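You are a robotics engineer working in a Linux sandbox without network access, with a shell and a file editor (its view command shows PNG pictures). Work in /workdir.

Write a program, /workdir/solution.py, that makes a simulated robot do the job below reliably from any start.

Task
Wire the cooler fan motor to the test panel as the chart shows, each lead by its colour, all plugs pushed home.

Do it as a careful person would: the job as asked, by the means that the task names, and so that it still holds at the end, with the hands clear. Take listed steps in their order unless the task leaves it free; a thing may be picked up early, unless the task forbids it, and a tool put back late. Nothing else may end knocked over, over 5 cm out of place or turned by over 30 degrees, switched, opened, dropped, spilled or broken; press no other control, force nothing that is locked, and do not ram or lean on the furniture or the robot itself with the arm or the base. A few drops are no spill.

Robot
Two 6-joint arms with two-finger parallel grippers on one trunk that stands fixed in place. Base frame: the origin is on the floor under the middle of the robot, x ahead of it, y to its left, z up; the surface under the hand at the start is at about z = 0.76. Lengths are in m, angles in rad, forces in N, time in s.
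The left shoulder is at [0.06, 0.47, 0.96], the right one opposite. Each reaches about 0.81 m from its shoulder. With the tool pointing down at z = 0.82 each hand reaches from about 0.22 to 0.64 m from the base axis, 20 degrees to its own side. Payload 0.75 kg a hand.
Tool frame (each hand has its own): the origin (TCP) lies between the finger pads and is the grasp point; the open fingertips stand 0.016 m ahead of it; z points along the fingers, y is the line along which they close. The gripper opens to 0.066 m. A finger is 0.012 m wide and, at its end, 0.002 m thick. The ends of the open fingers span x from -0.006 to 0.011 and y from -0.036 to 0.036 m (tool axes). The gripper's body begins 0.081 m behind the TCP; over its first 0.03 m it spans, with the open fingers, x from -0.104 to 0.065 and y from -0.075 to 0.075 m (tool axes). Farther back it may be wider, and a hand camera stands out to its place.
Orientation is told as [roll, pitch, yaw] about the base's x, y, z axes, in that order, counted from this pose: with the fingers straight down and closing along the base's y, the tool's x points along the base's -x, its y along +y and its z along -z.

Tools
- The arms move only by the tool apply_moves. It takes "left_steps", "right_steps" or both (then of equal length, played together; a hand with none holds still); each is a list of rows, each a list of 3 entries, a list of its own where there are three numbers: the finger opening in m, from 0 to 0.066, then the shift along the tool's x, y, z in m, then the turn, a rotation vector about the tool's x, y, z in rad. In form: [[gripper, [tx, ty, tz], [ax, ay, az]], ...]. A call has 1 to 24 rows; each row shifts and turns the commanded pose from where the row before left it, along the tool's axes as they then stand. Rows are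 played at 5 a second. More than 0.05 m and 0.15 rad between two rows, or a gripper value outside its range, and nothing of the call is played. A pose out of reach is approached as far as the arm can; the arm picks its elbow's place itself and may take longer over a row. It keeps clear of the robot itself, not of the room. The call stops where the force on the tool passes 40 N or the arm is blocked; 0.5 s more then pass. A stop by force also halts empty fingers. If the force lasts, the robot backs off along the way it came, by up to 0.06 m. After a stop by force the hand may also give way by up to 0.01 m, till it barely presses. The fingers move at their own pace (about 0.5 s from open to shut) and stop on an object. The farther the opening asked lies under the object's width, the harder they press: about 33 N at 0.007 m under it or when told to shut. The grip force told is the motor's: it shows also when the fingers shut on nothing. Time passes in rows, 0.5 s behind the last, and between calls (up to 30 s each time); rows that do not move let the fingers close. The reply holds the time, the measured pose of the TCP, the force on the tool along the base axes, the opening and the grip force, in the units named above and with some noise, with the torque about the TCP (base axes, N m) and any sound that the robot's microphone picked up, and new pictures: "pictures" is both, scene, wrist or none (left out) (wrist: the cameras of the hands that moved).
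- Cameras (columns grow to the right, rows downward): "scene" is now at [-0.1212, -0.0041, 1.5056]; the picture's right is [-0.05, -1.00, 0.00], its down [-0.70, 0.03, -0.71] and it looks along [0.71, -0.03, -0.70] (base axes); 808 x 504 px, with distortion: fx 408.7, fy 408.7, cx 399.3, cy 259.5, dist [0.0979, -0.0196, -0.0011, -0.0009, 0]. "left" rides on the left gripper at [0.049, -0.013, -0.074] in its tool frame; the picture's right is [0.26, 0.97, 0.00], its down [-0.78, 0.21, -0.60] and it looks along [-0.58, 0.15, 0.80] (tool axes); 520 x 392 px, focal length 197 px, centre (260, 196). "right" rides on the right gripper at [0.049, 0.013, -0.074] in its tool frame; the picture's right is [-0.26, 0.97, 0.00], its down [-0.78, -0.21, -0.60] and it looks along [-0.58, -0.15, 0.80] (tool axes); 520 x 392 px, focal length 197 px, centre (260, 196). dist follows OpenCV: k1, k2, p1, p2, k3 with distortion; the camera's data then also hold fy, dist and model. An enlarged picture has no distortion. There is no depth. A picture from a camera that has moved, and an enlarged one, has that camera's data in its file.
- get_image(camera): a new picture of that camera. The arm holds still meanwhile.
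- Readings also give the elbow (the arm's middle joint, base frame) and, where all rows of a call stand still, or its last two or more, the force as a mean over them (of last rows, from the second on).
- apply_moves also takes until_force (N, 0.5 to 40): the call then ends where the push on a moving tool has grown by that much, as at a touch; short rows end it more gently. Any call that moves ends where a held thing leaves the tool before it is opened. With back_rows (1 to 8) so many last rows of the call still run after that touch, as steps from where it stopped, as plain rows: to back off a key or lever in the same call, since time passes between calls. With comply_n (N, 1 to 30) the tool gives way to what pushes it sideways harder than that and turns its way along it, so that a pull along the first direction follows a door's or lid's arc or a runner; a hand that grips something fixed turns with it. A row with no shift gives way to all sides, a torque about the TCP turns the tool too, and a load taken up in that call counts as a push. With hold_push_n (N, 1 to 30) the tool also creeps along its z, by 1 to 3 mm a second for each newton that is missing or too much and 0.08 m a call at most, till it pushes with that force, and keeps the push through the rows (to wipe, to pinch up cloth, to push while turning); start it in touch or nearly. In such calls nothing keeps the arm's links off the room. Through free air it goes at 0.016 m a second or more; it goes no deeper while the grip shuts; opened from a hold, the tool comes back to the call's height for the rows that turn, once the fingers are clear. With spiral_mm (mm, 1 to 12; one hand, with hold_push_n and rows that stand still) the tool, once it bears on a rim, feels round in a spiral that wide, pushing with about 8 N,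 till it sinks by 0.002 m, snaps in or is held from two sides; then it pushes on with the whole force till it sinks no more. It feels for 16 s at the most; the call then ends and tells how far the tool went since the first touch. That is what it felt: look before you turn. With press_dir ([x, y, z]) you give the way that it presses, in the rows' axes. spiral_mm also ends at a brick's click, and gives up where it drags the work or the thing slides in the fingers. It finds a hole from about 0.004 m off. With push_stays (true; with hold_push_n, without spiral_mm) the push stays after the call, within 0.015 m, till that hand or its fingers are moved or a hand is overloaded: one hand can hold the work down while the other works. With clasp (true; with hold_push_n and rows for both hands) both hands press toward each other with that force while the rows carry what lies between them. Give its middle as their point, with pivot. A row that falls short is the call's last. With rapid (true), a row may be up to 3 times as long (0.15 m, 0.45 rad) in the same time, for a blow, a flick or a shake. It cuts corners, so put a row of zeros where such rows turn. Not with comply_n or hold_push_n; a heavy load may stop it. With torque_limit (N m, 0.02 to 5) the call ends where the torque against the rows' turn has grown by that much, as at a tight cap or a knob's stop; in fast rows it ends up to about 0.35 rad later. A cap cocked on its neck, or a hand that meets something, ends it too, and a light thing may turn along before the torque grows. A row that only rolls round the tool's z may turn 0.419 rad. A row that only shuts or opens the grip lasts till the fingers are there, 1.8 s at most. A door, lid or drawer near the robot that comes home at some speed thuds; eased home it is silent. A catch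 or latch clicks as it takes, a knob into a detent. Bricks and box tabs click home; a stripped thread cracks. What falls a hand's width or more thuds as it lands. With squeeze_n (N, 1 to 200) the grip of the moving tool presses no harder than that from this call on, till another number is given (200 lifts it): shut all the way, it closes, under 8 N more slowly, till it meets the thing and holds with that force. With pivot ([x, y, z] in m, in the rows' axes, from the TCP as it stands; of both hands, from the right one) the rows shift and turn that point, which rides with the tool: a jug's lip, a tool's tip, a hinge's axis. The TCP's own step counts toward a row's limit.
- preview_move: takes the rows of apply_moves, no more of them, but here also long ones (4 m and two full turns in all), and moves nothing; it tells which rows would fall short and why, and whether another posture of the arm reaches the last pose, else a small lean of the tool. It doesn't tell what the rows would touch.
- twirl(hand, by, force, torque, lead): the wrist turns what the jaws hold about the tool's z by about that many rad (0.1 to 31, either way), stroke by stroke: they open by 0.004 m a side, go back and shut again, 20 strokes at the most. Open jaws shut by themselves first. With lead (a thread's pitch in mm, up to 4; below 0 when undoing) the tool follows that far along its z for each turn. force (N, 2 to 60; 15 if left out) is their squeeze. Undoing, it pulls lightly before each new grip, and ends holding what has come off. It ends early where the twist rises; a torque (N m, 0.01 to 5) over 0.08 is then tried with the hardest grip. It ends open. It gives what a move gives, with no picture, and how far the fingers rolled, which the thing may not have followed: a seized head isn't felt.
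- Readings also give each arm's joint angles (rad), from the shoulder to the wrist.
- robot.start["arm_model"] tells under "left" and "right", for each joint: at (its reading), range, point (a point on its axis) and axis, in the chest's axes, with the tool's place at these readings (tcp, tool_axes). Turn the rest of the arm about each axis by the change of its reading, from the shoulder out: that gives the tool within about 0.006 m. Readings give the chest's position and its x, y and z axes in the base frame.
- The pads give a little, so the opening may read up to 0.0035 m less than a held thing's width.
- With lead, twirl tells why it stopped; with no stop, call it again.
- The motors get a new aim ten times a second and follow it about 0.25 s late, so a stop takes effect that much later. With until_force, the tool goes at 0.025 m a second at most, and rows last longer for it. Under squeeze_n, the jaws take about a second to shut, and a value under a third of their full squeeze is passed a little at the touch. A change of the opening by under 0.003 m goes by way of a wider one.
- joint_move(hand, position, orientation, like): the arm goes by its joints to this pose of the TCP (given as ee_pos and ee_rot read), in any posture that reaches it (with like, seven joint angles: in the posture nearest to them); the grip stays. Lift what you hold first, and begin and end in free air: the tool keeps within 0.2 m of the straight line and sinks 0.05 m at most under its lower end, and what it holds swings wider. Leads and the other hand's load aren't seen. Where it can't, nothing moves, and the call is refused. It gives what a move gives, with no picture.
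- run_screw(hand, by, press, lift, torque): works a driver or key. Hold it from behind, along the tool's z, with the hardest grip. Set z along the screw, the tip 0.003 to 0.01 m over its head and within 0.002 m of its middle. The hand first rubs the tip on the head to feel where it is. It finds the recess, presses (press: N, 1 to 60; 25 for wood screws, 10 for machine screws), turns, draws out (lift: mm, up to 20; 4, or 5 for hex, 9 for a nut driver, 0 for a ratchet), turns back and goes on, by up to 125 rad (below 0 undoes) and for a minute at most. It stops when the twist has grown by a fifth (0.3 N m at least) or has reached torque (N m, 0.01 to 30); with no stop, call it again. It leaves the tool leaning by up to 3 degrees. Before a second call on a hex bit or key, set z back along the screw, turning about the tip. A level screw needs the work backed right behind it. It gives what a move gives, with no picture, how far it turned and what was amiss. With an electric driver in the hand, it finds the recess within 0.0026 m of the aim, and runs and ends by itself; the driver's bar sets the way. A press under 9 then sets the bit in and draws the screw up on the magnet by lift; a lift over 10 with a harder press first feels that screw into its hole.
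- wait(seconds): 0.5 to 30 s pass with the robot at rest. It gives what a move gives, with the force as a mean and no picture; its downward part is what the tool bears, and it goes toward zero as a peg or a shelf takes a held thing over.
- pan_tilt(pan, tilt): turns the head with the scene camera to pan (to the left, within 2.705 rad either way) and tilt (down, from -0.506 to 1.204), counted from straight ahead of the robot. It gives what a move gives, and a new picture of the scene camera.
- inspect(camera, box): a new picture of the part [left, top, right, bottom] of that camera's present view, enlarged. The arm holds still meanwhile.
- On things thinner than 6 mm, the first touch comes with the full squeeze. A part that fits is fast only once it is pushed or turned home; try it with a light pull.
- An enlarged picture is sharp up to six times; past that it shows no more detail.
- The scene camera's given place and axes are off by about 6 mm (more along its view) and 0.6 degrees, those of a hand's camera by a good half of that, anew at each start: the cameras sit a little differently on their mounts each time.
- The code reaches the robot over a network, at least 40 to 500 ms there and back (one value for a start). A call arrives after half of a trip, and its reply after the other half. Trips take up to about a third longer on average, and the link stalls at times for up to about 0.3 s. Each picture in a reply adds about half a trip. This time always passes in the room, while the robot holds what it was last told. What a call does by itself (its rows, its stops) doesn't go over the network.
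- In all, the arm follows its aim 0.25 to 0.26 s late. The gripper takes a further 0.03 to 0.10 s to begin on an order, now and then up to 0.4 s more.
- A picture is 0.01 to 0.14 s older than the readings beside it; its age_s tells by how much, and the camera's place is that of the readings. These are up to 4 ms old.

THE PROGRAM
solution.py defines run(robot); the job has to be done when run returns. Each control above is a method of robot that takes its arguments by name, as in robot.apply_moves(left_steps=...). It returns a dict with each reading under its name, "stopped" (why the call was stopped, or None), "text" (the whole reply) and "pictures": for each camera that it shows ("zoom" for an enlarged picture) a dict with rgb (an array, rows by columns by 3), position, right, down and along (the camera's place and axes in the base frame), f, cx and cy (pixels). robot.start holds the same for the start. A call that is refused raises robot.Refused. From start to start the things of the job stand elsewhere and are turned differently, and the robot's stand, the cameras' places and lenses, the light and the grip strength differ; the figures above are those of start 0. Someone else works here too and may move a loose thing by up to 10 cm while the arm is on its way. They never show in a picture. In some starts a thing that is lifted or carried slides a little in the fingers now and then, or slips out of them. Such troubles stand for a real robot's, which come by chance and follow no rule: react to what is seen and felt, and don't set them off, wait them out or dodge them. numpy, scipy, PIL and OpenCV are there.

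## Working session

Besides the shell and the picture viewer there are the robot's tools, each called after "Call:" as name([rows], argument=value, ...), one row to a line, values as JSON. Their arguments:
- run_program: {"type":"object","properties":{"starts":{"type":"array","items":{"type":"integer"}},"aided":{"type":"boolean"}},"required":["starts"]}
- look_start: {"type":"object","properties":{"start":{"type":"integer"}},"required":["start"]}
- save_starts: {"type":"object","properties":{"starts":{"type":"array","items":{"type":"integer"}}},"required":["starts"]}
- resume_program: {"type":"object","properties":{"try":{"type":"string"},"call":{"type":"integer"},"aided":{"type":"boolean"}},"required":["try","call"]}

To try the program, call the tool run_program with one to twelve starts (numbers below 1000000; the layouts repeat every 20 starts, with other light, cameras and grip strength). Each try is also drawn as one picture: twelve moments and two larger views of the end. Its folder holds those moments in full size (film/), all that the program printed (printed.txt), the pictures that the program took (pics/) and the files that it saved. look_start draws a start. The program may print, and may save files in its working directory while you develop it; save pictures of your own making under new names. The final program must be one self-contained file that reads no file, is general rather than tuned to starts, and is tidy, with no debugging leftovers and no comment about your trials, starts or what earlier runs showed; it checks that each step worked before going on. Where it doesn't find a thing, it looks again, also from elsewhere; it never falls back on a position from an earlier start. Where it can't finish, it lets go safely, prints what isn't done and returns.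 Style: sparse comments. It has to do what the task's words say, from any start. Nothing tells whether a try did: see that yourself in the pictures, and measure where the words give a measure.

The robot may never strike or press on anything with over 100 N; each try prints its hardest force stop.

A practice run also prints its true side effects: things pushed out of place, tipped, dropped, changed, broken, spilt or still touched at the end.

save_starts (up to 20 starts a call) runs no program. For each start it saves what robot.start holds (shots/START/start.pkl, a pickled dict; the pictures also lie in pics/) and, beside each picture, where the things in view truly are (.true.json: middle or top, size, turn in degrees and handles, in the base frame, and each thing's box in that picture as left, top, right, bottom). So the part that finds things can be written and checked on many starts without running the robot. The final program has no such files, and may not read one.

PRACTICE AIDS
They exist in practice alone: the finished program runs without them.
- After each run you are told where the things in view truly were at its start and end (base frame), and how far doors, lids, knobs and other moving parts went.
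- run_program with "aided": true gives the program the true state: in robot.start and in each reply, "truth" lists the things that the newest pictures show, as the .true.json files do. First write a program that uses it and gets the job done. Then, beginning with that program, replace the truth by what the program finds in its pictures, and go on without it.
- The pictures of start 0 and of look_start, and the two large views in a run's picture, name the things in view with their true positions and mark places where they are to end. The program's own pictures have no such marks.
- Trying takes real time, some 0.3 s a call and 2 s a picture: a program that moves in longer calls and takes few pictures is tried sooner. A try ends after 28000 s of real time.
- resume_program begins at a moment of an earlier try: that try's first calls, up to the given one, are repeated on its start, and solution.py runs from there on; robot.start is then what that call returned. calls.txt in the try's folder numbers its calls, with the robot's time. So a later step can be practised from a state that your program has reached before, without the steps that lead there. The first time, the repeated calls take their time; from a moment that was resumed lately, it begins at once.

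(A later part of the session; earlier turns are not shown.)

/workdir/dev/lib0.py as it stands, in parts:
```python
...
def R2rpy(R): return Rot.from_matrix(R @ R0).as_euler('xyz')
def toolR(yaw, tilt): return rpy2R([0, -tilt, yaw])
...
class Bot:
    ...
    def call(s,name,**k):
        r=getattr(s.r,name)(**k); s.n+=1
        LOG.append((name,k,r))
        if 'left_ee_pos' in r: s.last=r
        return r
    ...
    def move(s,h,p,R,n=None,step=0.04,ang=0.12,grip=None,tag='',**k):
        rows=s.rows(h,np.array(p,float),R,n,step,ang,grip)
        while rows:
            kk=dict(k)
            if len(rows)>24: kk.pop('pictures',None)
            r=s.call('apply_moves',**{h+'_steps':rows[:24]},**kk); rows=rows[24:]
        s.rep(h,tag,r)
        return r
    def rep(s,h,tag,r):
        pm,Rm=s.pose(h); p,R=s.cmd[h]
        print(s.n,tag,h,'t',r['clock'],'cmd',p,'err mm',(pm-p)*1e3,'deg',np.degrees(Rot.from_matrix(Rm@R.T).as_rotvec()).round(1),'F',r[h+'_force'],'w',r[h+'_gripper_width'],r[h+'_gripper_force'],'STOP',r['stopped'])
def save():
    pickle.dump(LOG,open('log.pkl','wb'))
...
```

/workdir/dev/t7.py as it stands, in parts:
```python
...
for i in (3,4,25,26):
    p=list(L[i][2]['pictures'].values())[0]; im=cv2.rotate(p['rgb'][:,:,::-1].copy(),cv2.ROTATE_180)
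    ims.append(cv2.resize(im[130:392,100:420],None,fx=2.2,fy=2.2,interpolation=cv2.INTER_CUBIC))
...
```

View /workdir/pics/a.png

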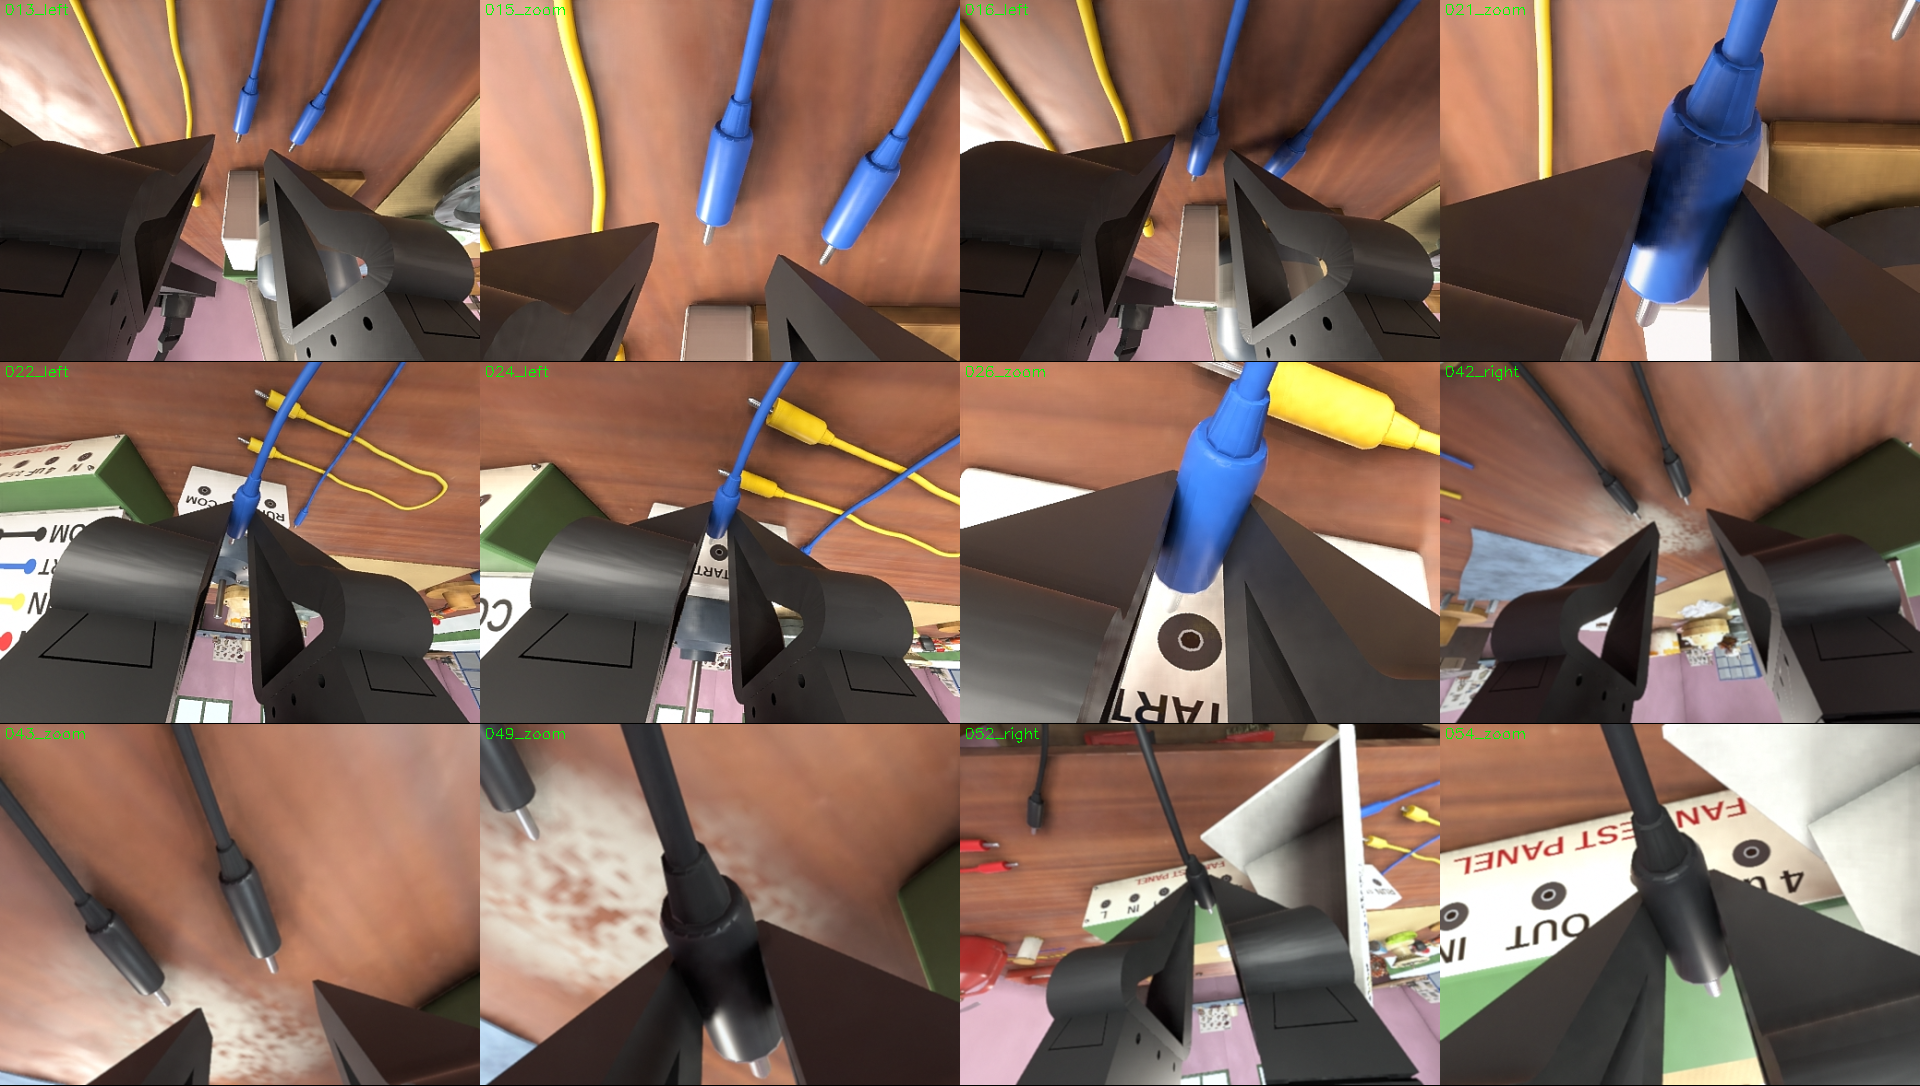

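View /workdir/pics/b.png

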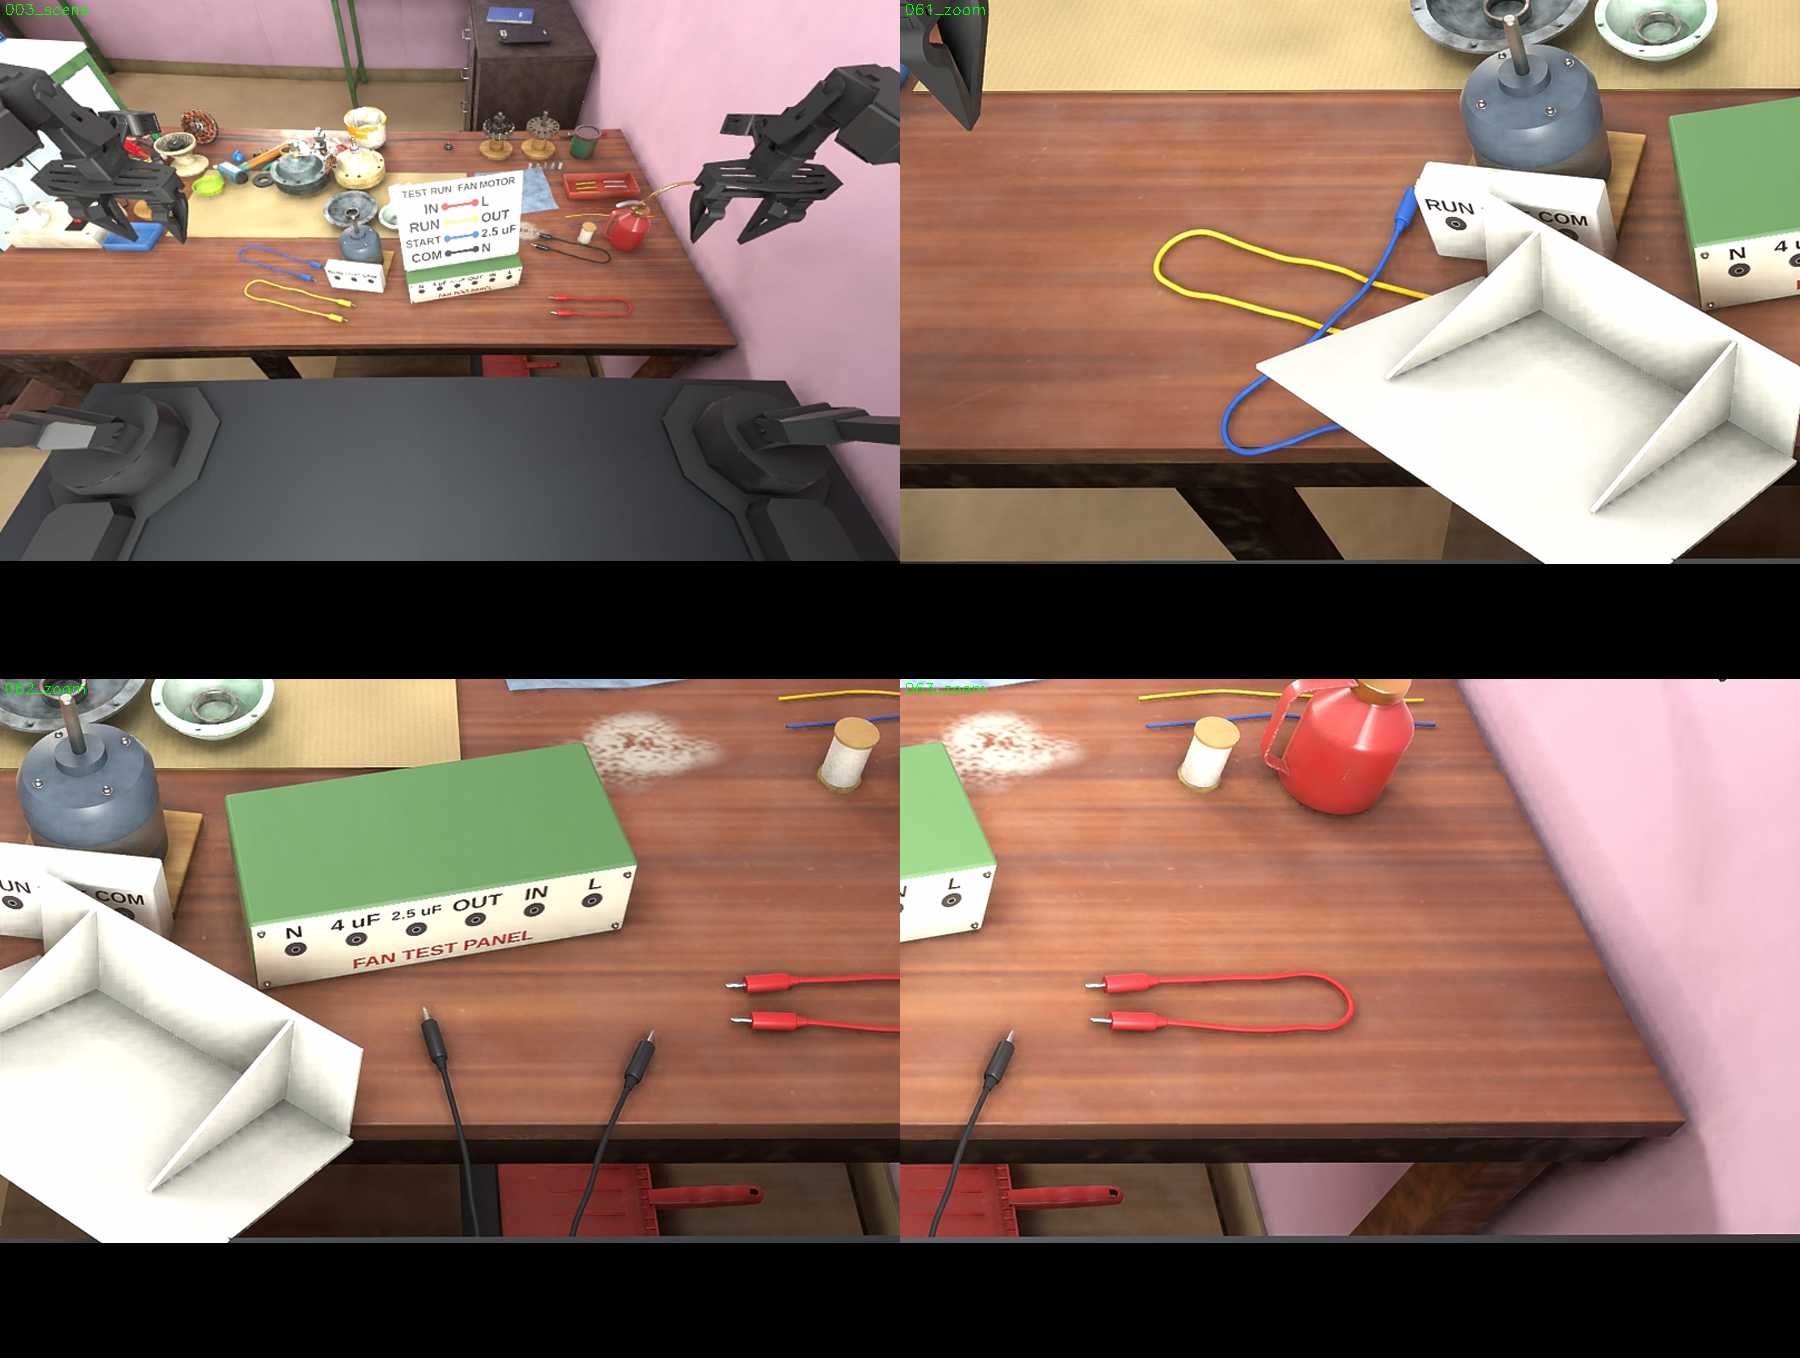

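```bash
cd /workdir; python3 - <<'E'
import pickle,numpy as np
L=pickle.load(open('runs/005_start0/log.pkl','rb'))
for i,(n,k,r) in enumerate(L):
    kk={a:(b if 'steps' not in a else len(b)) for a,b in k.items()}
    print(i,n,kk,r.get('left_ee_pos'),r.get('left_force'),r.get('left_gripper_width'),r['stopped'])
for i,(n,k,r) in enumerate(L):
    if 'hold_push_n' in k: print(r['text'][:1500])
E
ls runs/004_start0/pics/*.png runs/005_start0/pics/*.png | tr '\n' ' '
```

```text
0 apply_moves {'left_steps': 3} [0.3836, 0.1725, 0.8125] [-5.7, 4.9, 1.0] 0.0101 None
1 inspect {'camera': 'right', 'box': [255, 85, 345, 153]} None None None None
2 inspect {'camera': 'left', 'box': [205, 150, 305, 225]} None None None None
3 apply_moves {'left_steps': 2} [0.3893, 0.1724, 0.8128] [-5.5, 5.2, 1.3] 0.0101 None
4 inspect {'camera': 'right', 'box': [255, 85, 345, 153]} None None None None
5 apply_moves {'left_steps': 2} [0.3922, 0.1721, 0.8117] [-7.6, 6.5, 2.2] 0.0101 None
6 inspect {'camera': 'right', 'box': [255, 85, 345, 153]} None None None None
7 apply_moves {'left_steps': 3} [0.3956, 0.1695, 0.8119] [-6.2, 3.6, 2.5] 0.0101 None
8 inspect {'camera': 'right', 'box': [255, 85, 345, 153]} None None None None
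9 apply_moves {'left_steps': 6, 'hold_push_n': 15, 'spiral_mm': 5, 'press_dir': [-0.9396926207859082, 7.439164649792147e-18, 0.34202014332566866]} [0.4072, 0.1699, 0.8129] [2.2, -2.4, 4.5] 0.0101 stopped in row 6 (left hand): it sank and bears again, or is held from two sides; the commanded pose is now the measured one
10 inspect {'camera': 'right', 'box': [255, 85, 345, 153]} None None None None
11 inspect {'camera': 'left', 'box': [205, 150, 305, 225]} None None None None
clock: 36.3
left_ee_pos: [0.4072, 0.1699, 0.8129]
left_ee_rot: [0.01, -0.313, 0.047]
left_force: [2.2, -2.4, 4.5]
left_mean force: [-14.14, 6.03, 4.35]
left_moment: [0.16, 0.09, 0.13]
left_gripper_width: 0.0101
left_gripper_force: 32.8
left_joint angles: [0.817, 0.478, 0.0, 1.803, -0.382, 0.698, 1.14]
left_elbow: [0.1907, 0.3325, 1.1996]
right_ee_pos: [0.375, 0.0493, 0.8961]
right_ee_rot: [-0.002, -0.78, 1.082]
right_force: [-1.3, -1.4, -0.4]
right_mean force: [-2.34, -4.11, 1.5]
right_moment: [0.16, -0.14, -0.01]
right_gripper_width: 0.0662
right_gripper_force: 0.1
right_joint angles: [1.009, 0.543, 0.0, 1.541, 0.178, 0.283, -0.225]
right_elbow: [0.1702, -0.2963, 1.1866]
left joints allow a turn about the tool's z of: [4.189, -1.92]
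the left tool went since the first touch: [0.0088, 0.0006, 0.0009]
chest position: [-0.0003, 0.0001, 0.9602]
chest axes: [[1.0, 0.0, 0.0002], [0.0, 1.0, 0.0], [-0.0002, 0.0, 1.0]]
head pan, tilt: [-0.047, 0.777]
heard: snap
stopped in row 6 (left hand): it sank and bears again, or is held from two sides; the commanded pose is now the measured one
runs/004_start0/pics/000_left.png runs/004_start0/pics/000_right.png runs/004_start0/pics/000_scene.png runs/004_start0/pics/004_left.png runs/004_start0/pics/005_left.png runs/004_start0/pics/009_zoom.png runs/004_start0/pics/010_left.png runs/004_start0/pics/011_left.png runs/004_start0/pics/012_left.png runs/004_start0/pics/016_right.png runs/004_start0/pics/016_scene.png runs/004_start0/pics/017_zoom.png runs/004_start0/pics/018_zoom.png runs/004_start0/pics/025_zoom.png runs/004_start0/pics/031_zoom.png runs/004_start0/pics/036_zoom.png runs/004_start0/pics/043_zoom.png runs/004_start0/pics/050_zoom.png runs/004_start0/pics/054_zoom.png runs/004_start0/pics/061_zoom.png runs/004_start0/pics/068_zoom.png runs/004_start0/pics/073_zoom.png runs/005_start0/pics/020_zoom.png runs/005_start0/pics/022_zoom.png runs/005_start0/pics/023_zoom.png runs/005_start0/pics/025_zoom.png runs/005_start0/pics/028_zoom.png runs/005_start0/pics/030_zoom.png runs/005_start0/pics/033_zoom.png runs/005_start0/pics/034_zoom.png 
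```

```bash
cd /workdir; python3 - <<'E'
import json,numpy as np
for s in range(20):
    T={}
    for c in ('scene','left','right'):
        t=json.load(open(f'shots/{s}/pics/000_{c}.true.json'))
        t=t if isinstance(t,list) else t.get('things',t)
        for a in t: 
            T.setdefault(a['name'],{})[tuple(a.get('centre',a.get('top',[0])))]=a
    p=list(T['fan test panel'].values())[0]; yaw=np.radians(p['yaw']+90); d=np.array([np.cos(yaw),np.sin(yaw),0]); e=np.array([-d[1],d[0],0]); o=np.array(p['centre'])-0.0625*d
    f=lambda c:(round(float((np.array(c)-o)@d),3),round(float((np.array(c)-o)@e),3))
    g=list(T.get('green motor cover',{}).keys())
    print(s,'yaw',round(np.degrees(yaw)),'blk',[(f(c),round(a['yaw']+90-np.degrees(yaw))) for c,a in T.get('black banana plug',{}).items()],'reel',f(np.array(g[0])+[-0.07,-0.505,0]) if g else None)
print(T.keys())
E
```

```text
0 yaw 1 blk [((0.085, -0.182), 81), ((0.128, -0.189), 81)] reel (0.147, -0.314)
1 yaw -6 blk [((0.061, -0.186), 97), ((0.105, -0.181), 97)] reel (0.203, -0.294)
2 yaw 0 blk [((0.058, -0.219), 116), ((0.097, -0.2), 116)] reel (0.176, -0.296)
3 yaw -10 blk [((0.081, -0.214), 76), ((0.123, -0.225), 76)] reel (0.235, -0.317)
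4 yaw -6 blk [((0.092, -0.229), 117), ((0.131, -0.209), 117)] reel None
5 yaw 10 blk [((-0.04, -0.246), 51), ((-0.005, -0.272), 51)] reel (0.103, -0.344)
6 yaw 4 blk [((0.056, -0.204), 87), ((0.1, -0.205), 87)] reel None
7 yaw 12 blk [((0.109, -0.233), 56), ((0.146, -0.256), 56)] reel (0.111, -0.355)
8 yaw 1 blk [((0.07, -0.273), 118), ((0.108, -0.252), 118)] reel None
9 yaw 5 blk [((0.07, -0.2), 58), ((0.108, -0.224), 58)] reel (0.148, -0.341)
10 yaw 4 blk [((0.096, -0.248), 77), ((0.139, -0.257), 78)] reel (0.138, -0.324)
11 yaw 1 blk [((0.068, -0.217), 116), ((0.106, -0.197), 116)] reel (0.134, -0.301)
12 yaw -5 blk [((0.094, -0.196), 63), ((0.133, -0.215), 63)] reel None
13 yaw 4 blk [((0.007, -0.199), 78), ((0.049, -0.207), 78)] reel (0.137, -0.348)
14 yaw 0 blk [((0.032, -0.197), 98), ((0.076, -0.189), 99)] reel (0.16, -0.329)
15 yaw -6 blk [((0.15, -0.248), 85), ((0.194, -0.252), 85)] reel (0.215, -0.325)
16 yaw 4 blk [((0.042, -0.218), 109), ((0.083, -0.204), 109)] reel (0.138, -0.325)
17 yaw 1 blk [((0.008, -0.262), 123), ((0.044, -0.238), 124)] reel (0.129, -0.333)
18 yaw -8 blk [((0.082, -0.251), 80), ((0.125, -0.258), 80)] reel (0.21, -0.322)
19 yaw -3 blk [((0.094, -0.181), 74), ((0.137, -0.192), 74)] reel (0.195, -0.288)
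dict_keys(['red test lead', 'red banana plug', 'yellow test lead', 'yellow banana plug', 'blue test lead', 'blue banana plug', 'black test lead', 'black banana plug', 'wiring chart', 'cooler fan motor', 'fan test panel', 'green motor cover'])
```

```bash
cd /workdir; python3 - <<'E'
import cv2,numpy as np
a=cv2.imread('runs/004_start0/pics/016_right.png'); b=cv2.imread('runs/004_start0/pics/016_scene.png'); c=cv2.imread('runs/006_start7/pics/003_scene.png')
g=lambda x:(255*(x/255.)**0.6).astype(np.uint8)
A=cv2.resize(g(cv2.rotate(a,cv2.ROTATE_180))[60:392,40:480],(880,664),interpolation=cv2.INTER_CUBIC)
B=cv2.resize(g(b)[150:400,230:560],(880,664),interpolation=cv2.INTER_CUBIC)
C=cv2.resize(g(c)[40:230,0:252],(880,664),interpolation=cv2.INTER_CUBIC)
D=cv2.resize(g(cv2.imread('runs/005_start0/pics/033_zoom.png')),(880,664),interpolation=cv2.INTER_CUBIC)
cv2.imwrite('pics/a.png',np.vstack([np.hstack([A,B]),np.hstack([C,cv2.rotate(D,cv2.ROTATE_180)])]))
E
ls runs/006_start7/film; cat start0/pics/000_scene.json | head -50; python3 -c "
import json;print(open('shots/0/pics/000_scene.true.json').read()[:200])"
```

```text
00_0s.png
01_6s.png
02_18s.png
03_24s.png
04_30s.png
05_43s.png
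06_51s.png
07_62s.png
08_68s.png
09_76s.png
10_87s.png
11_90s.png
{"position": [-0.1212, -0.0041, 1.5056], "right": [-0.046, -0.9989, 0.0], "down": [-0.7001, 0.0322, -0.7134], "along": [0.7126, -0.0328, -0.7008], "f": 408.7, "cx": 399.3, "cy": 259.5, "fy": 408.7, "dist": [0.0979, -0.0196, -0.0011, -0.0009, 0], "model": "radial", "age_s": 0.117}{"time_s": 0.0, "things": [{"name": "red test lead", "centre": [0.353, -0.424, 0.763], "corners": [[0.334, -0.479, 0.762], [0.367, -0.481, 0.762], [0.38, -0.355, 0.766], [0.336, -0.352, 0.766]], "top_
```

View /workdir/pics/a.png

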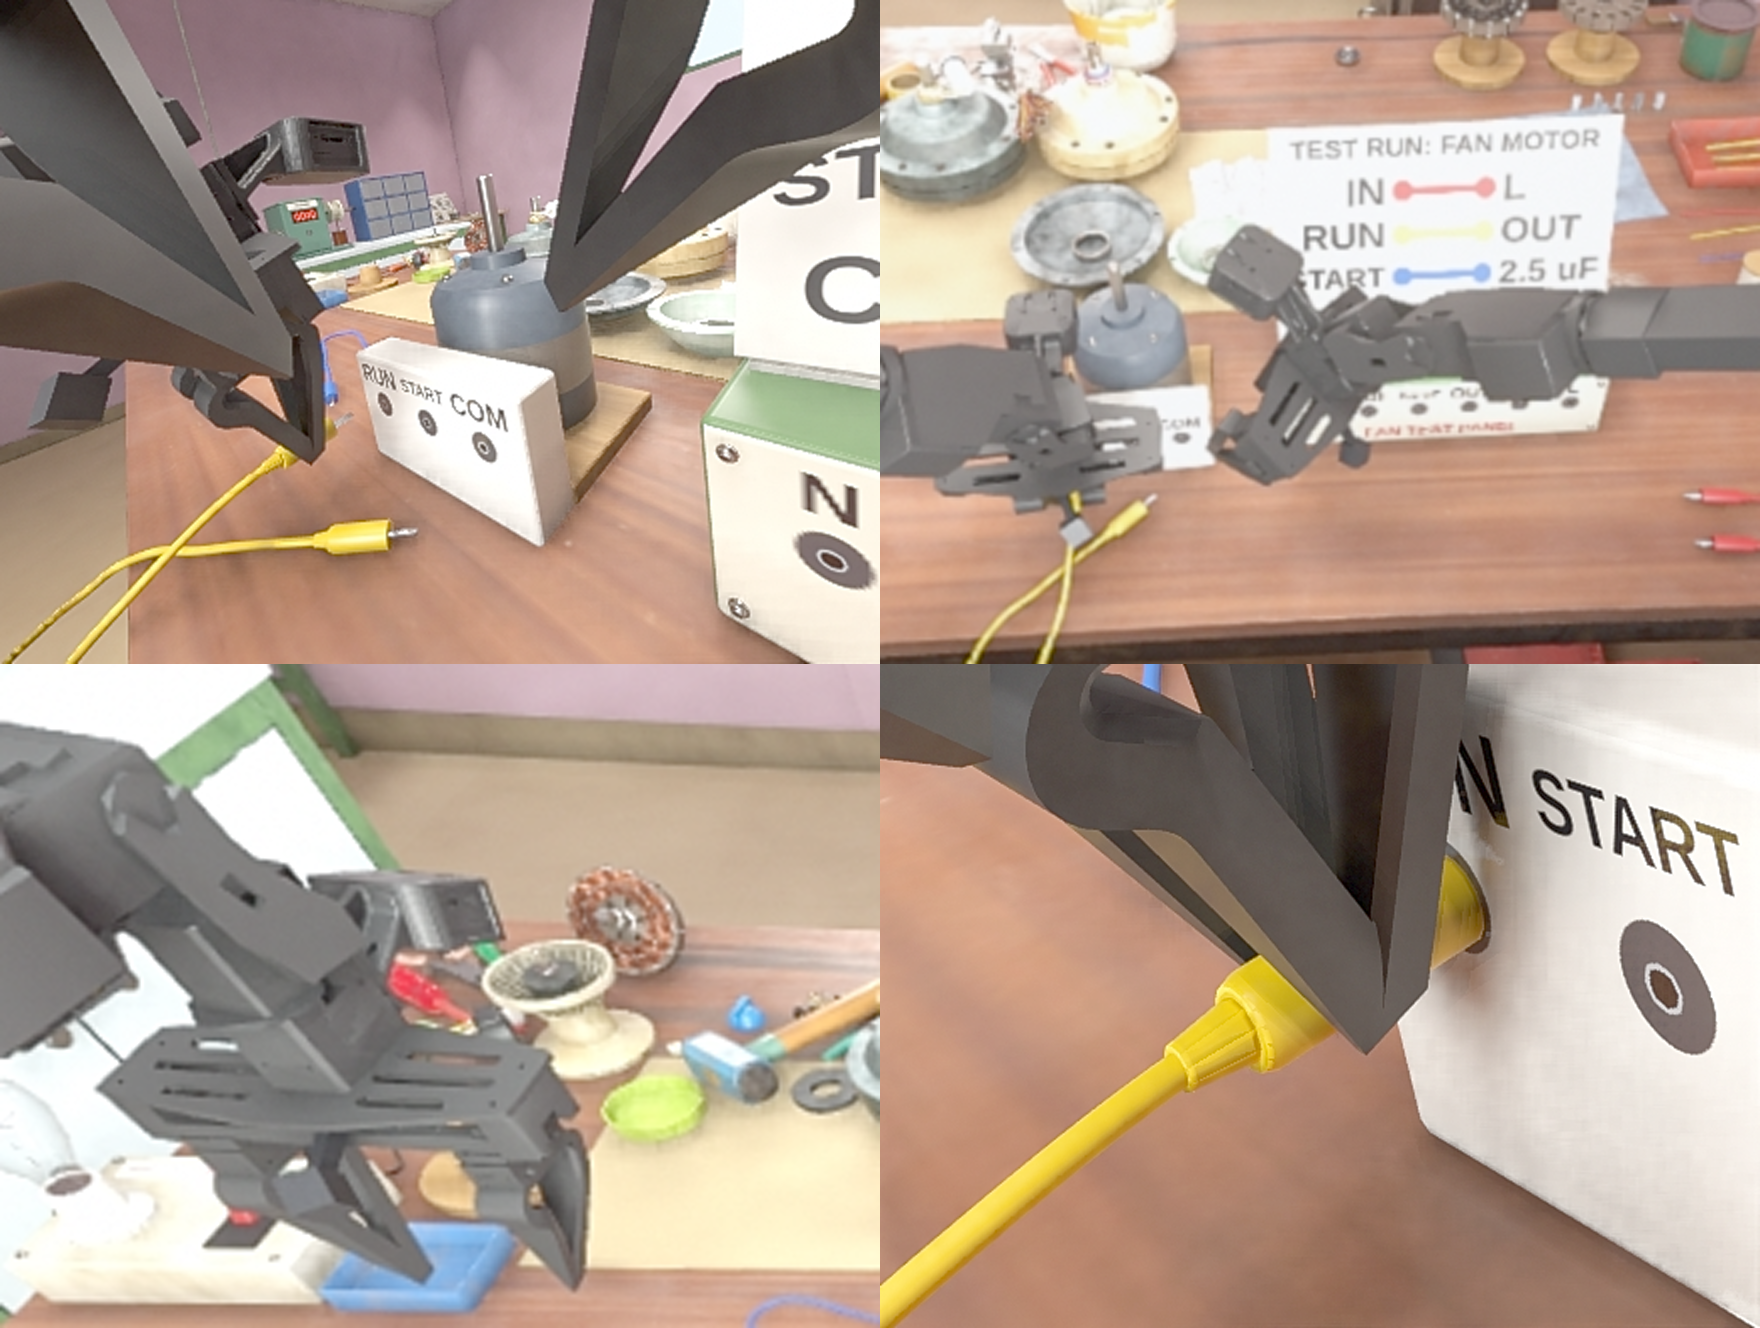

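```bash
cd /workdir; df -h . | tail -1; python3 - <<'E'
import json,numpy as np,pickle,cv2
ims=[]
for s in range(20):
    t=json.load(open(f'shots/{s}/pics/000_scene.true.json'))['things']
    st=pickle.load(open(f'shots/{s}/start.pkl','rb')); p=st['pictures']['scene']
    P=[a for a in t if a['name']=='fan test panel']; M=[a for a in t if a['name']=='cooler fan motor']
    if s==0: print([a for a in t if 'plug' in a['name']][0]); print([a for a in t if 'chart' in a['name']][0])
    print(s,P[0]['centre'][:2],M[0]['centre'][:2] if M else None,p['position'].round(3),st['head pan, tilt'],round(p['f']),end=' | ' if s%2==0 else '\n')
    X,Y=np.meshgrid(np.arange(0.72,0.08,-0.0028),np.arange(0.66,-0.70,-0.0028),indexing='ij')
    V=(np.stack([X,Y,0*X+0.76],-1)-p['position'])@np.array([p['right'],p['down'],p['along']]).T
    uv,_=cv2.projectPoints(V.reshape(-1,3),np.zeros(3),np.zeros(3),np.array([[p['f'],0,p['cx']],[0,p['fy'],p['cy']],[0,0,1]]),p['dist'])
    uv=uv.reshape(X.shape+(2,)).astype(np.float32); im=cv2.remap(p['rgb'][:,:,::-1].copy(),uv[...,0],uv[...,1],cv2.INTER_LINEAR)
    for x in (0.2,0.3): r=int((0.72-x)/0.0028); im[r,::4]=(0,255,0)
    cv2.putText(im,str(s),(4,20),0,0.7,(0,255,0),2); ims.append(im)
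cv2.imwrite('pics/a.png',np.vstack([np.hstack(ims[i:i+4]) for i in range(0,20,4)]))
E
```

```text
/dev/vda        252G  1.7G   80G   2% /
{'name': 'red banana plug', 'centre': [0.338, -0.328, 0.766], 'size': [0.011, 0.011, 0.052], 'yaw': -6.0, 'tilt': 90, 'foot_top_z': [0.76, 0.771], 'box': [535, 351, 562, 358]}
{'name': 'wiring chart', 'centre': [0.535, -0.118, 0.926], 'size': [0.27, 0.084, 0.185], 'yaw': -89.0, 'tilt': 0, 'foot_top_z': [0.834, 1.019], 'box': [375, 194, 507, 283]}
0 [0.515, -0.118] [0.495, 0.141] [-0.121 -0.004  1.506] [-0.047, 0.777] 409 | 1 [0.446, -0.173] [0.385, 0.053] [-1.240e-01 -1.000e-03  1.501e+00] [-0.009, 0.827] 321
2 [0.391, -0.084] [0.376, 0.146] [-0.14   0.013  1.484] [0.19, 1.061] 344 | 3 [0.39, -0.038] [0.428, 0.194] [-0.143  0.014  1.481] [0.211, 1.107] 310
4 [0.554, -0.138] [0.569, 0.1] [-0.138 -0.012  1.484] [-0.168, 1.049] 300 | 5 [0.505, -0.048] [0.512, 0.187] [-0.118 -0.003  1.511] [-0.028, 0.714] 302
6 [0.463, -0.036] [0.465, 0.185] [-1.380e-01  1.000e-03  1.484e+00] [0.021, 1.051] 370 | 7 [0.484, -0.043] [0.502, 0.198] [-0.117 -0.01   1.514] [-0.112, 0.684] 334
8 [0.534, -0.096] [0.525, 0.148] [-0.126  0.005  1.498] [0.068, 0.873] 407 | 9 [0.39, -0.148] [0.406, 0.088] [-0.143 -0.003  1.48 ] [-0.052, 1.121] 400
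10 [0.407, -0.112] [0.401, 0.117] [-0.143 -0.01   1.48 ] [-0.148, 1.117] 393 | 11 [0.478, -0.13] [0.442, 0.109] [-0.123  0.013  1.504] [0.154, 0.789] 310
12 [0.513, -0.055] [0.508, 0.198] [-0.128  0.007  1.495] [0.093, 0.906] 318 | 13 [0.406, -0.038] [0.4, 0.204] [-0.128  0.012  1.493] [0.148, 0.913] 315
14 [0.407, -0.101] [0.389, 0.135] [-0.135 -0.002  1.487] [-0.021, 1.011] 385 | 15 [0.437, -0.041] [0.458, 0.204] [-0.135  0.004  1.487] [0.051, 1.012] 304
16 [0.407, -0.161] [0.4, 0.069] [-0.148 -0.01   1.476] [-0.173, 1.176] 346 | 17 [0.483, -0.048] [0.467, 0.201] [-0.139 -0.008  1.484] [-0.117, 1.056] 295
18 [0.454, -0.091] [0.458, 0.153] [-0.123  0.004  1.503] [0.051, 0.813] 386 | 19 [0.438, -0.085] [0.459, 0.148] [-0.126  0.005  1.498] [0.058, 0.869] 360
```

View /workdir/pics/a.png

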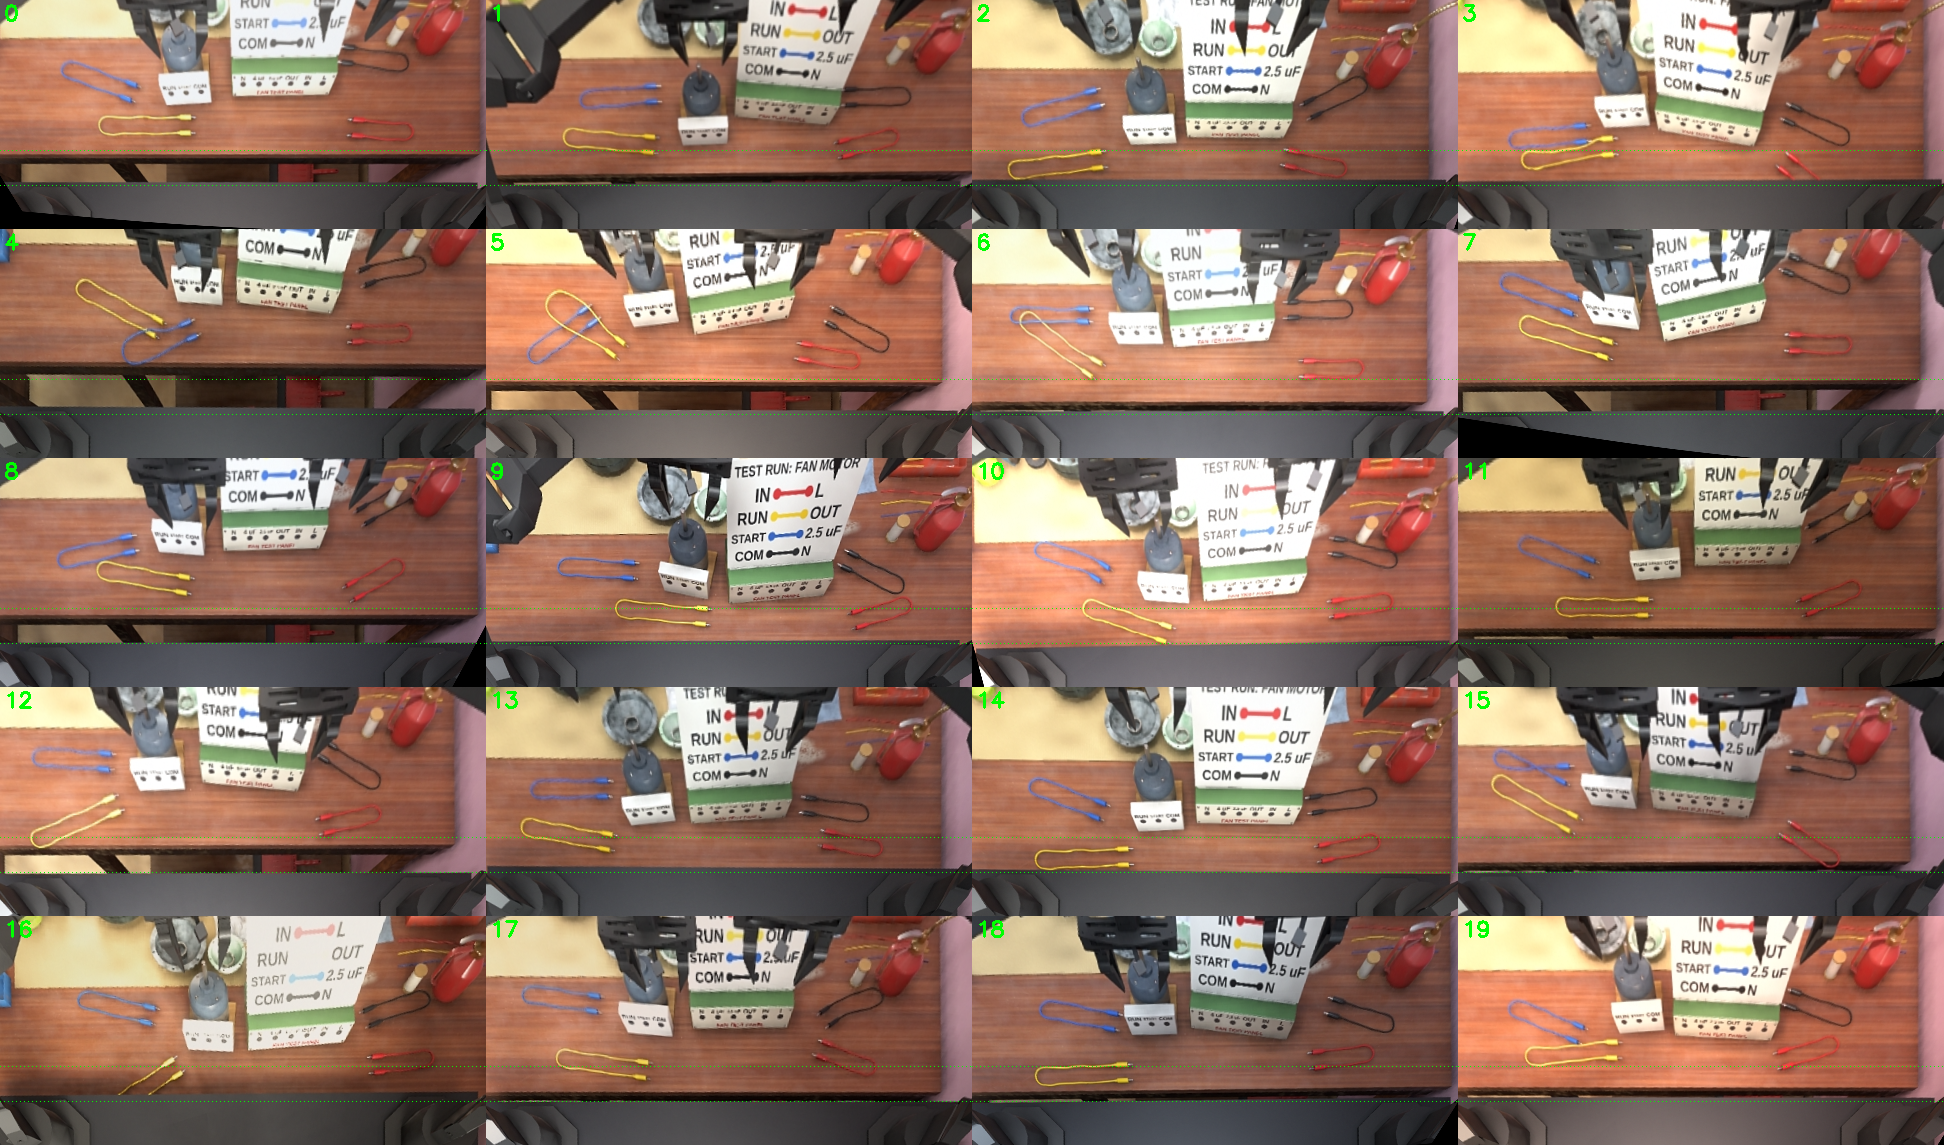

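```bash
cd /workdir; cat > dev/e5.py <<'E'
def run(robot):
    try: main(robot)
    finally: save()
def main(robot):
    b=Bot(robot)
    pickle.dump(robot.start,open('start.pkl','wb'))
    def jm(h,p,R,**k):
        t=b.last['clock']
        try:
            r=b.call('joint_move',hand=h,position=list(map(float,p)),orientation=R2rpy(R).tolist(),**k); b.cmd[h]=(np.array(p,float),R); b.rep(h,'jm %.1f'%(r['clock']-t),r)
        except robot.Refused as e: print('refused',e)
    jm('left',[0.3,0.42,1.08],toolR(0,0)); jm('right',[0.3,-0.42,1.08],toolR(0,0))
    jm('left',[0.305,0.42,1.08],toolR(0,0)); jm('left',[0.305,0.42,1.08],toolR(0,0))
    b.call('pan_tilt',pan=0.0,tilt=0.9)
    for box in ([150,190,390,340],[300,190,540,340],[450,190,690,340]): b.call('inspect',camera='scene',box=box)
    jm('left',[0.33,0.22,0.93],toolR(-0.8,0.3))
    h='left'; keep=b.cmd[h]
    for yaw,tilt,z,y in [(-90,0,.776,.25),(-90,15,.776,.25),(-90,25,.776,.25),(-90,35,.776,.25),(-120,25,.776,.2),(-60,25,.776,.2),(0,0,.776,.15),(0,25,.776,.15),(0,25,.81,.1),(0,35,.81,.1),(0,30,.83,.1),(-170,20,.776,.15)]:
        b.cmd[h]=keep; R=toolR(np.radians(yaw),np.radians(tilt))
        rows=b.rows(h,np.array([0.3,y,z]),R,n=1,grip=0.026)+b.rows(h,np.array([0.162,y,z]),R,n=23)
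        try: r=b.call('preview_move',left_steps=rows)
        except robot.Refused as e: print('refused',e)
    b.cmd[h]=keep
    jm('left',[0.25,0.25,0.82],toolR(-np.pi/2,0.4))
    b.call('get_image',camera='left'); b.call('inspect',camera='scene',box=[200,200,440,350])
    b.move('left',[0.18,0.25,0.80],toolR(-np.pi/2,0.4),step=0.01,grip=0.026,tag='near',pictures='wrist')
    b.call('inspect',camera='scene',box=[200,200,440,350])
    jm('left',[0.27,0.2,1.05],toolR(0,0)); b.call('apply_moves',left_steps=[[0.066,[0,0,0],[0,0,0]]],pictures='wrist')
    b.call('inspect',camera='left',box=[130,0,390,196])
E
cat dev/lib0.py dev/e5.py > solution.py
```

```text
(no output)
```

Call:
run_program(starts=[10], aided=true)

```text
start 10: the program ran to its end; ended at 16 s after 29 calls; force stops 0; side effects: none; picture: runs/007_start10/film.png
truly, at the start (base frame, m): red test lead middle [0.319, -0.45, 0.763]; red banana plug middle [0.285, -0.358, 0.766], turned 6.0 degrees; red banana plug middle [0.328, -0.353, 0.766], turned 6.0 degrees; yellow test lead middle [0.292, 0.259, 0.762]; yellow banana plug middle [0.223, 0.136, 0.766], turned -21.0 degrees; yellow banana plug middle [0.265, 0.12, 0.766], turned -21.0 degrees; blue test lead middle [0.471, 0.415, 0.762]; blue banana plug middle [0.403, 0.32, 0.766], turned -35.0 degrees; blue banana plug middle [0.439, 0.295, 0.766], turned -35.0 degrees; black test lead middle [0.456, -0.461, 0.763]; black banana plug middle [0.458, -0.357, 0.766], turned -9.0 degrees; black banana plug middle [0.501, -0.363, 0.766], turned -8.0 degrees; wiring chart middle [0.426, -0.11, 0.926], turned -86.0 degrees; cooler fan motor middle [0.401, 0.117, 0.843], turned -95.0 degrees; fan test panel middle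 [0.407, -0.112, 0.797], turned -86.0 degrees; green motor cover middle [0.575, 0.075, 0.778], turned 90.0 degrees
truly, at the end (base frame, m): red test lead middle [0.319, -0.45, 0.763]; red banana plug middle [0.285, -0.358, 0.766], turned 6.0 degrees; red banana plug middle [0.328, -0.353, 0.766], turned 6.0 degrees; yellow test lead middle [0.292, 0.259, 0.762]; yellow banana plug middle [0.223, 0.136, 0.766], turned -21.0 degrees; yellow banana plug middle [0.265, 0.12, 0.766], turned -21.0 degrees; blue test lead middle [0.471, 0.415, 0.762]; blue banana plug middle [0.403, 0.32, 0.766], turned -35.0 degrees; blue banana plug middle [0.439, 0.295, 0.766], turned -35.0 degrees; black test lead middle [0.456, -0.461, 0.763]; black banana plug middle [0.458, -0.357, 0.766], turned -9.0 degrees; black banana plug middle [0.501, -0.363, 0.766], turned -8.0 degrees; cooler fan motor middle [0.401, 0.117, 0.843], turned -95.0 degrees; oil can middle [0.5, -0.56, 0.853], turned 90.0 degrees; binding thread reel middle [0.505, -0.43, 0.785], turned 90.0 degrees; wiring chart middle [0.426, -0.11, 0.926], turned -86.0 degrees
1 jm 1.6 left t 1.6 cmd [0.3  0.42 1.08] err mm [ 2.7 -1.1 -3.8] deg [0.1 0.6 0.1] F [5.4, -1.9, 1.5] w 0.0659 0.1 STOP None
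2 jm 1.5 right t 3.1 cmd [ 0.3  -0.42  1.08] err mm [ 2.3  1.7 -3.1] deg [-0.3  0.4  0. ] F [5.7, 1.7, 2.8] w 0.0658 0.1 STOP None
3 jm 0.8 left t 3.9 cmd [0.305 0.42  1.08 ] err mm [-2.5 -0.8 -4.1] deg [0.2 0.7 0.1] F [-5.3, 0.8, -2.5] w 0.0659 0.1 STOP None
4 jm 0.8 left t 4.7 cmd [0.305 0.42  1.08 ] err mm [-2.4 -0.8 -4. ] deg [0.2 0.7 0.1] F [-4.6, 1.0, -1.9] w 0.0659 0.1 STOP None
9 jm 2.1 left t 8.0 cmd [0.33 0.22 0.93] err mm [-0.5  1.4 -1.3] deg [0.4 0.4 0.2] F [0.8, 0.2, 4.0] w 0.0659 0.0 STOP None
22 jm 2.5 left t 10.5 cmd [0.25 0.25 0.82] err mm [-0.9 -0.2 -0.3] deg [ 0.   0.4 -0.3] F [0.9, -1.3, 3.4] w 0.0659 0.0 STOP None
25 near left t 11.9 cmd [0.18 0.25 0.8 ] err mm [50.9  2.1 10.5] deg [0.7 0.7 0.2] F [5.1, -4.3, -2.9] w 0.0261 0.0 STOP None
27 jm 2.7 left t 14.6 cmd [0.27 0.2  1.05] err mm [  0.3   1.1 -12.2] deg [ 1.4  1.3 -0. ] F [0.9, -0.3, -5.2] w 0.0261 0.1 STOP None
```

```bash
cd /workdir; python3 - <<'E'
import pickle,numpy as np
L=pickle.load(open('runs/007_start10/log.pkl','rb'))
for i,(n,k,r) in enumerate(L):
    if n=='preview_move': print(i,r['text'][:420].replace('\n',' | '))
print([k for k in L[10][2]]); print(L[24][2]['text'][-600:]); print(L[0][2]['text'][-300:])
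E
ls runs/007_start10/pics/*.png
```

```text
9 left hand would fall short: row 12, 13, 14, 15, 16, 17, 18, 19, 20, 21, 22, 23, 24 (row 12: the arm would meet the robot's body; short by 0.005 m and 0.0 rad; no clear posture reaches the last pose from here)
10 left hand would fall short: row 12, 13, 14, 15, 16, 17, 18, 19, 20, 21, 22, 23, 24 (row 12: the arm would meet the robot's body; short by 0.005 m and 0.0 rad; no clear posture reaches the last pose from here)
11 left hand would fall short: row 10, 11, 12, 13, 14, 15, 16, 17, 18, 19, 20, 21, 22, 23, 24 (row 10: the arm would meet the robot's body; short by 0.003 m and 0.0 rad; no clear posture reaches the last pose from here)
12 left hand would fall short: row 10, 11, 12, 13, 14, 15, 16, 17, 18, 19, 20, 21, 22, 23, 24 (row 10: the arm would meet the robot's body; short by 0.007 m and 0.0 rad; no clear posture reaches the last pose from here)
13 left hand would fall short: row 14, 15, 16, 17, 18, 19, 20, 21, 22, 23, 24 (row 14: the arm would meet the robot's body; short by 0.008 m and 0.0 rad; no clear posture reaches the last pose from here)
14 left hand would fall short: row 8, 9, 10, 11, 12, 13, 14, 15, 16, 17, 18, 19, 20, 21, 22, 23, 24 (row 8: the arm would meet the robot's body; short by 0.005 m and 0.0 rad; no clear posture reaches the last pose from here)
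15 left hand would fall short: row 18, 19, 20, 21, 22, 23, 24 (row 18: the arm would meet the robot's body; short by 0.008 m and 0.0 rad; no clear posture reaches the last pose from here)
16 left hand would fall short: row 7, 8, 9, 10, 11, 12, 13, 14, 15, 16, 17, 18, 19, 20, 21, 22, 23, 24 (row 7: the arm would meet the robot's body; short by 0.008 m and 0.0 rad; no clear posture reaches the last pose from here)
17 left hand would fall short: row 17, 18, 19, 20, 21, 22, 23, 24 (row 17: the arm would meet the robot's body; short by 0.007 m and 0.0 rad; no clear posture reaches the last pose from here)
18 left hand would fall short: row 8, 9, 10, 11, 12, 13, 14, 15, 16, 17, 18, 19, 20, 21, 22, 23, 24 (row 8: the arm would meet the robot's body; short by 0.007 m and 0.0 rad; no clear posture reaches the last pose from here)
19 left hand would fall short: row 19, 20, 21, 22, 23, 24 (row 19: the arm would meet the robot's body; short by 0.005 m and 0.0 rad; no clear posture reaches the last pose from here)
20 left hand would fall short: row 19, 20, 21, 22, 23, 24 (row 19: the arm would meet the robot's body; short by 0.005 m and 0.0 rad; no clear posture reaches the last pose from here)
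['stopped', 'text', 'left hand would fall short', 'truth', 'pictures']
as far as the arm can: row 3 (row 3: the arm would meet the robot's body; short by 0.01 m and 0.0 rad)
right_ee_pos: [0.3007, -0.4193, 1.0757]
right_ee_rot: [-0.002, 0.014, 0.0]
right_force: [3.4, 0.9, 1.8]
right_moment: [-0.03, -0.1, -0.01]
right_gripper_width: 0.0658
right_gripper_force: 0.1
right_joint angles: [0.206, -0.363, 0.0, 1.888, 0.002, 1.632, 0.206]
right_elbow: [0.0091, -0.4816, 1.2609]
left joints allow a turn about the tool's z of: [1.396, -4.712]
chest position: [0.0003, 0.0001, 0.9601]
chest axes: [[1.0, 0.0, 0.0], [0.0, 1.0, 0.0], [0.0, 0.0, 1.0]]
head pan, tilt: [0.0, 0.902]
ht_gripper_width: 0.0658
right_gripper_force: 0.0
right_joint angles: [0.881, 0.141, 0.0, 1.445, 0.002, 1.569, 0.876]
right_elbow: [0.1228, -0.3915, 1.2496]
chest position: [0.0003, 0.0001, 0.9601]
chest axes: [[1.0, 0.0001, 0.0], [-0.0001, 1.0, 0.0], [0.0, 0.0, 1.0]]
head pan, tilt: [-0.148, 1.117]
runs/007_start10/pics/000_left.png
runs/007_start10/pics/000_right.png
runs/007_start10/pics/000_scene.png
runs/007_start10/pics/005_scene.png
runs/007_start10/pics/006_zoom.png
runs/007_start10/pics/007_zoom.png
runs/007_start10/pics/008_zoom.png
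runs/007_start10/pics/023_left.png
runs/007_start10/pics/024_zoom.png
runs/007_start10/pics/025_left.png
runs/007_start10/pics/027_zoom.png
runs/007_start10/pics/029_left.png
runs/007_start10/pics/030_zoom.png
```

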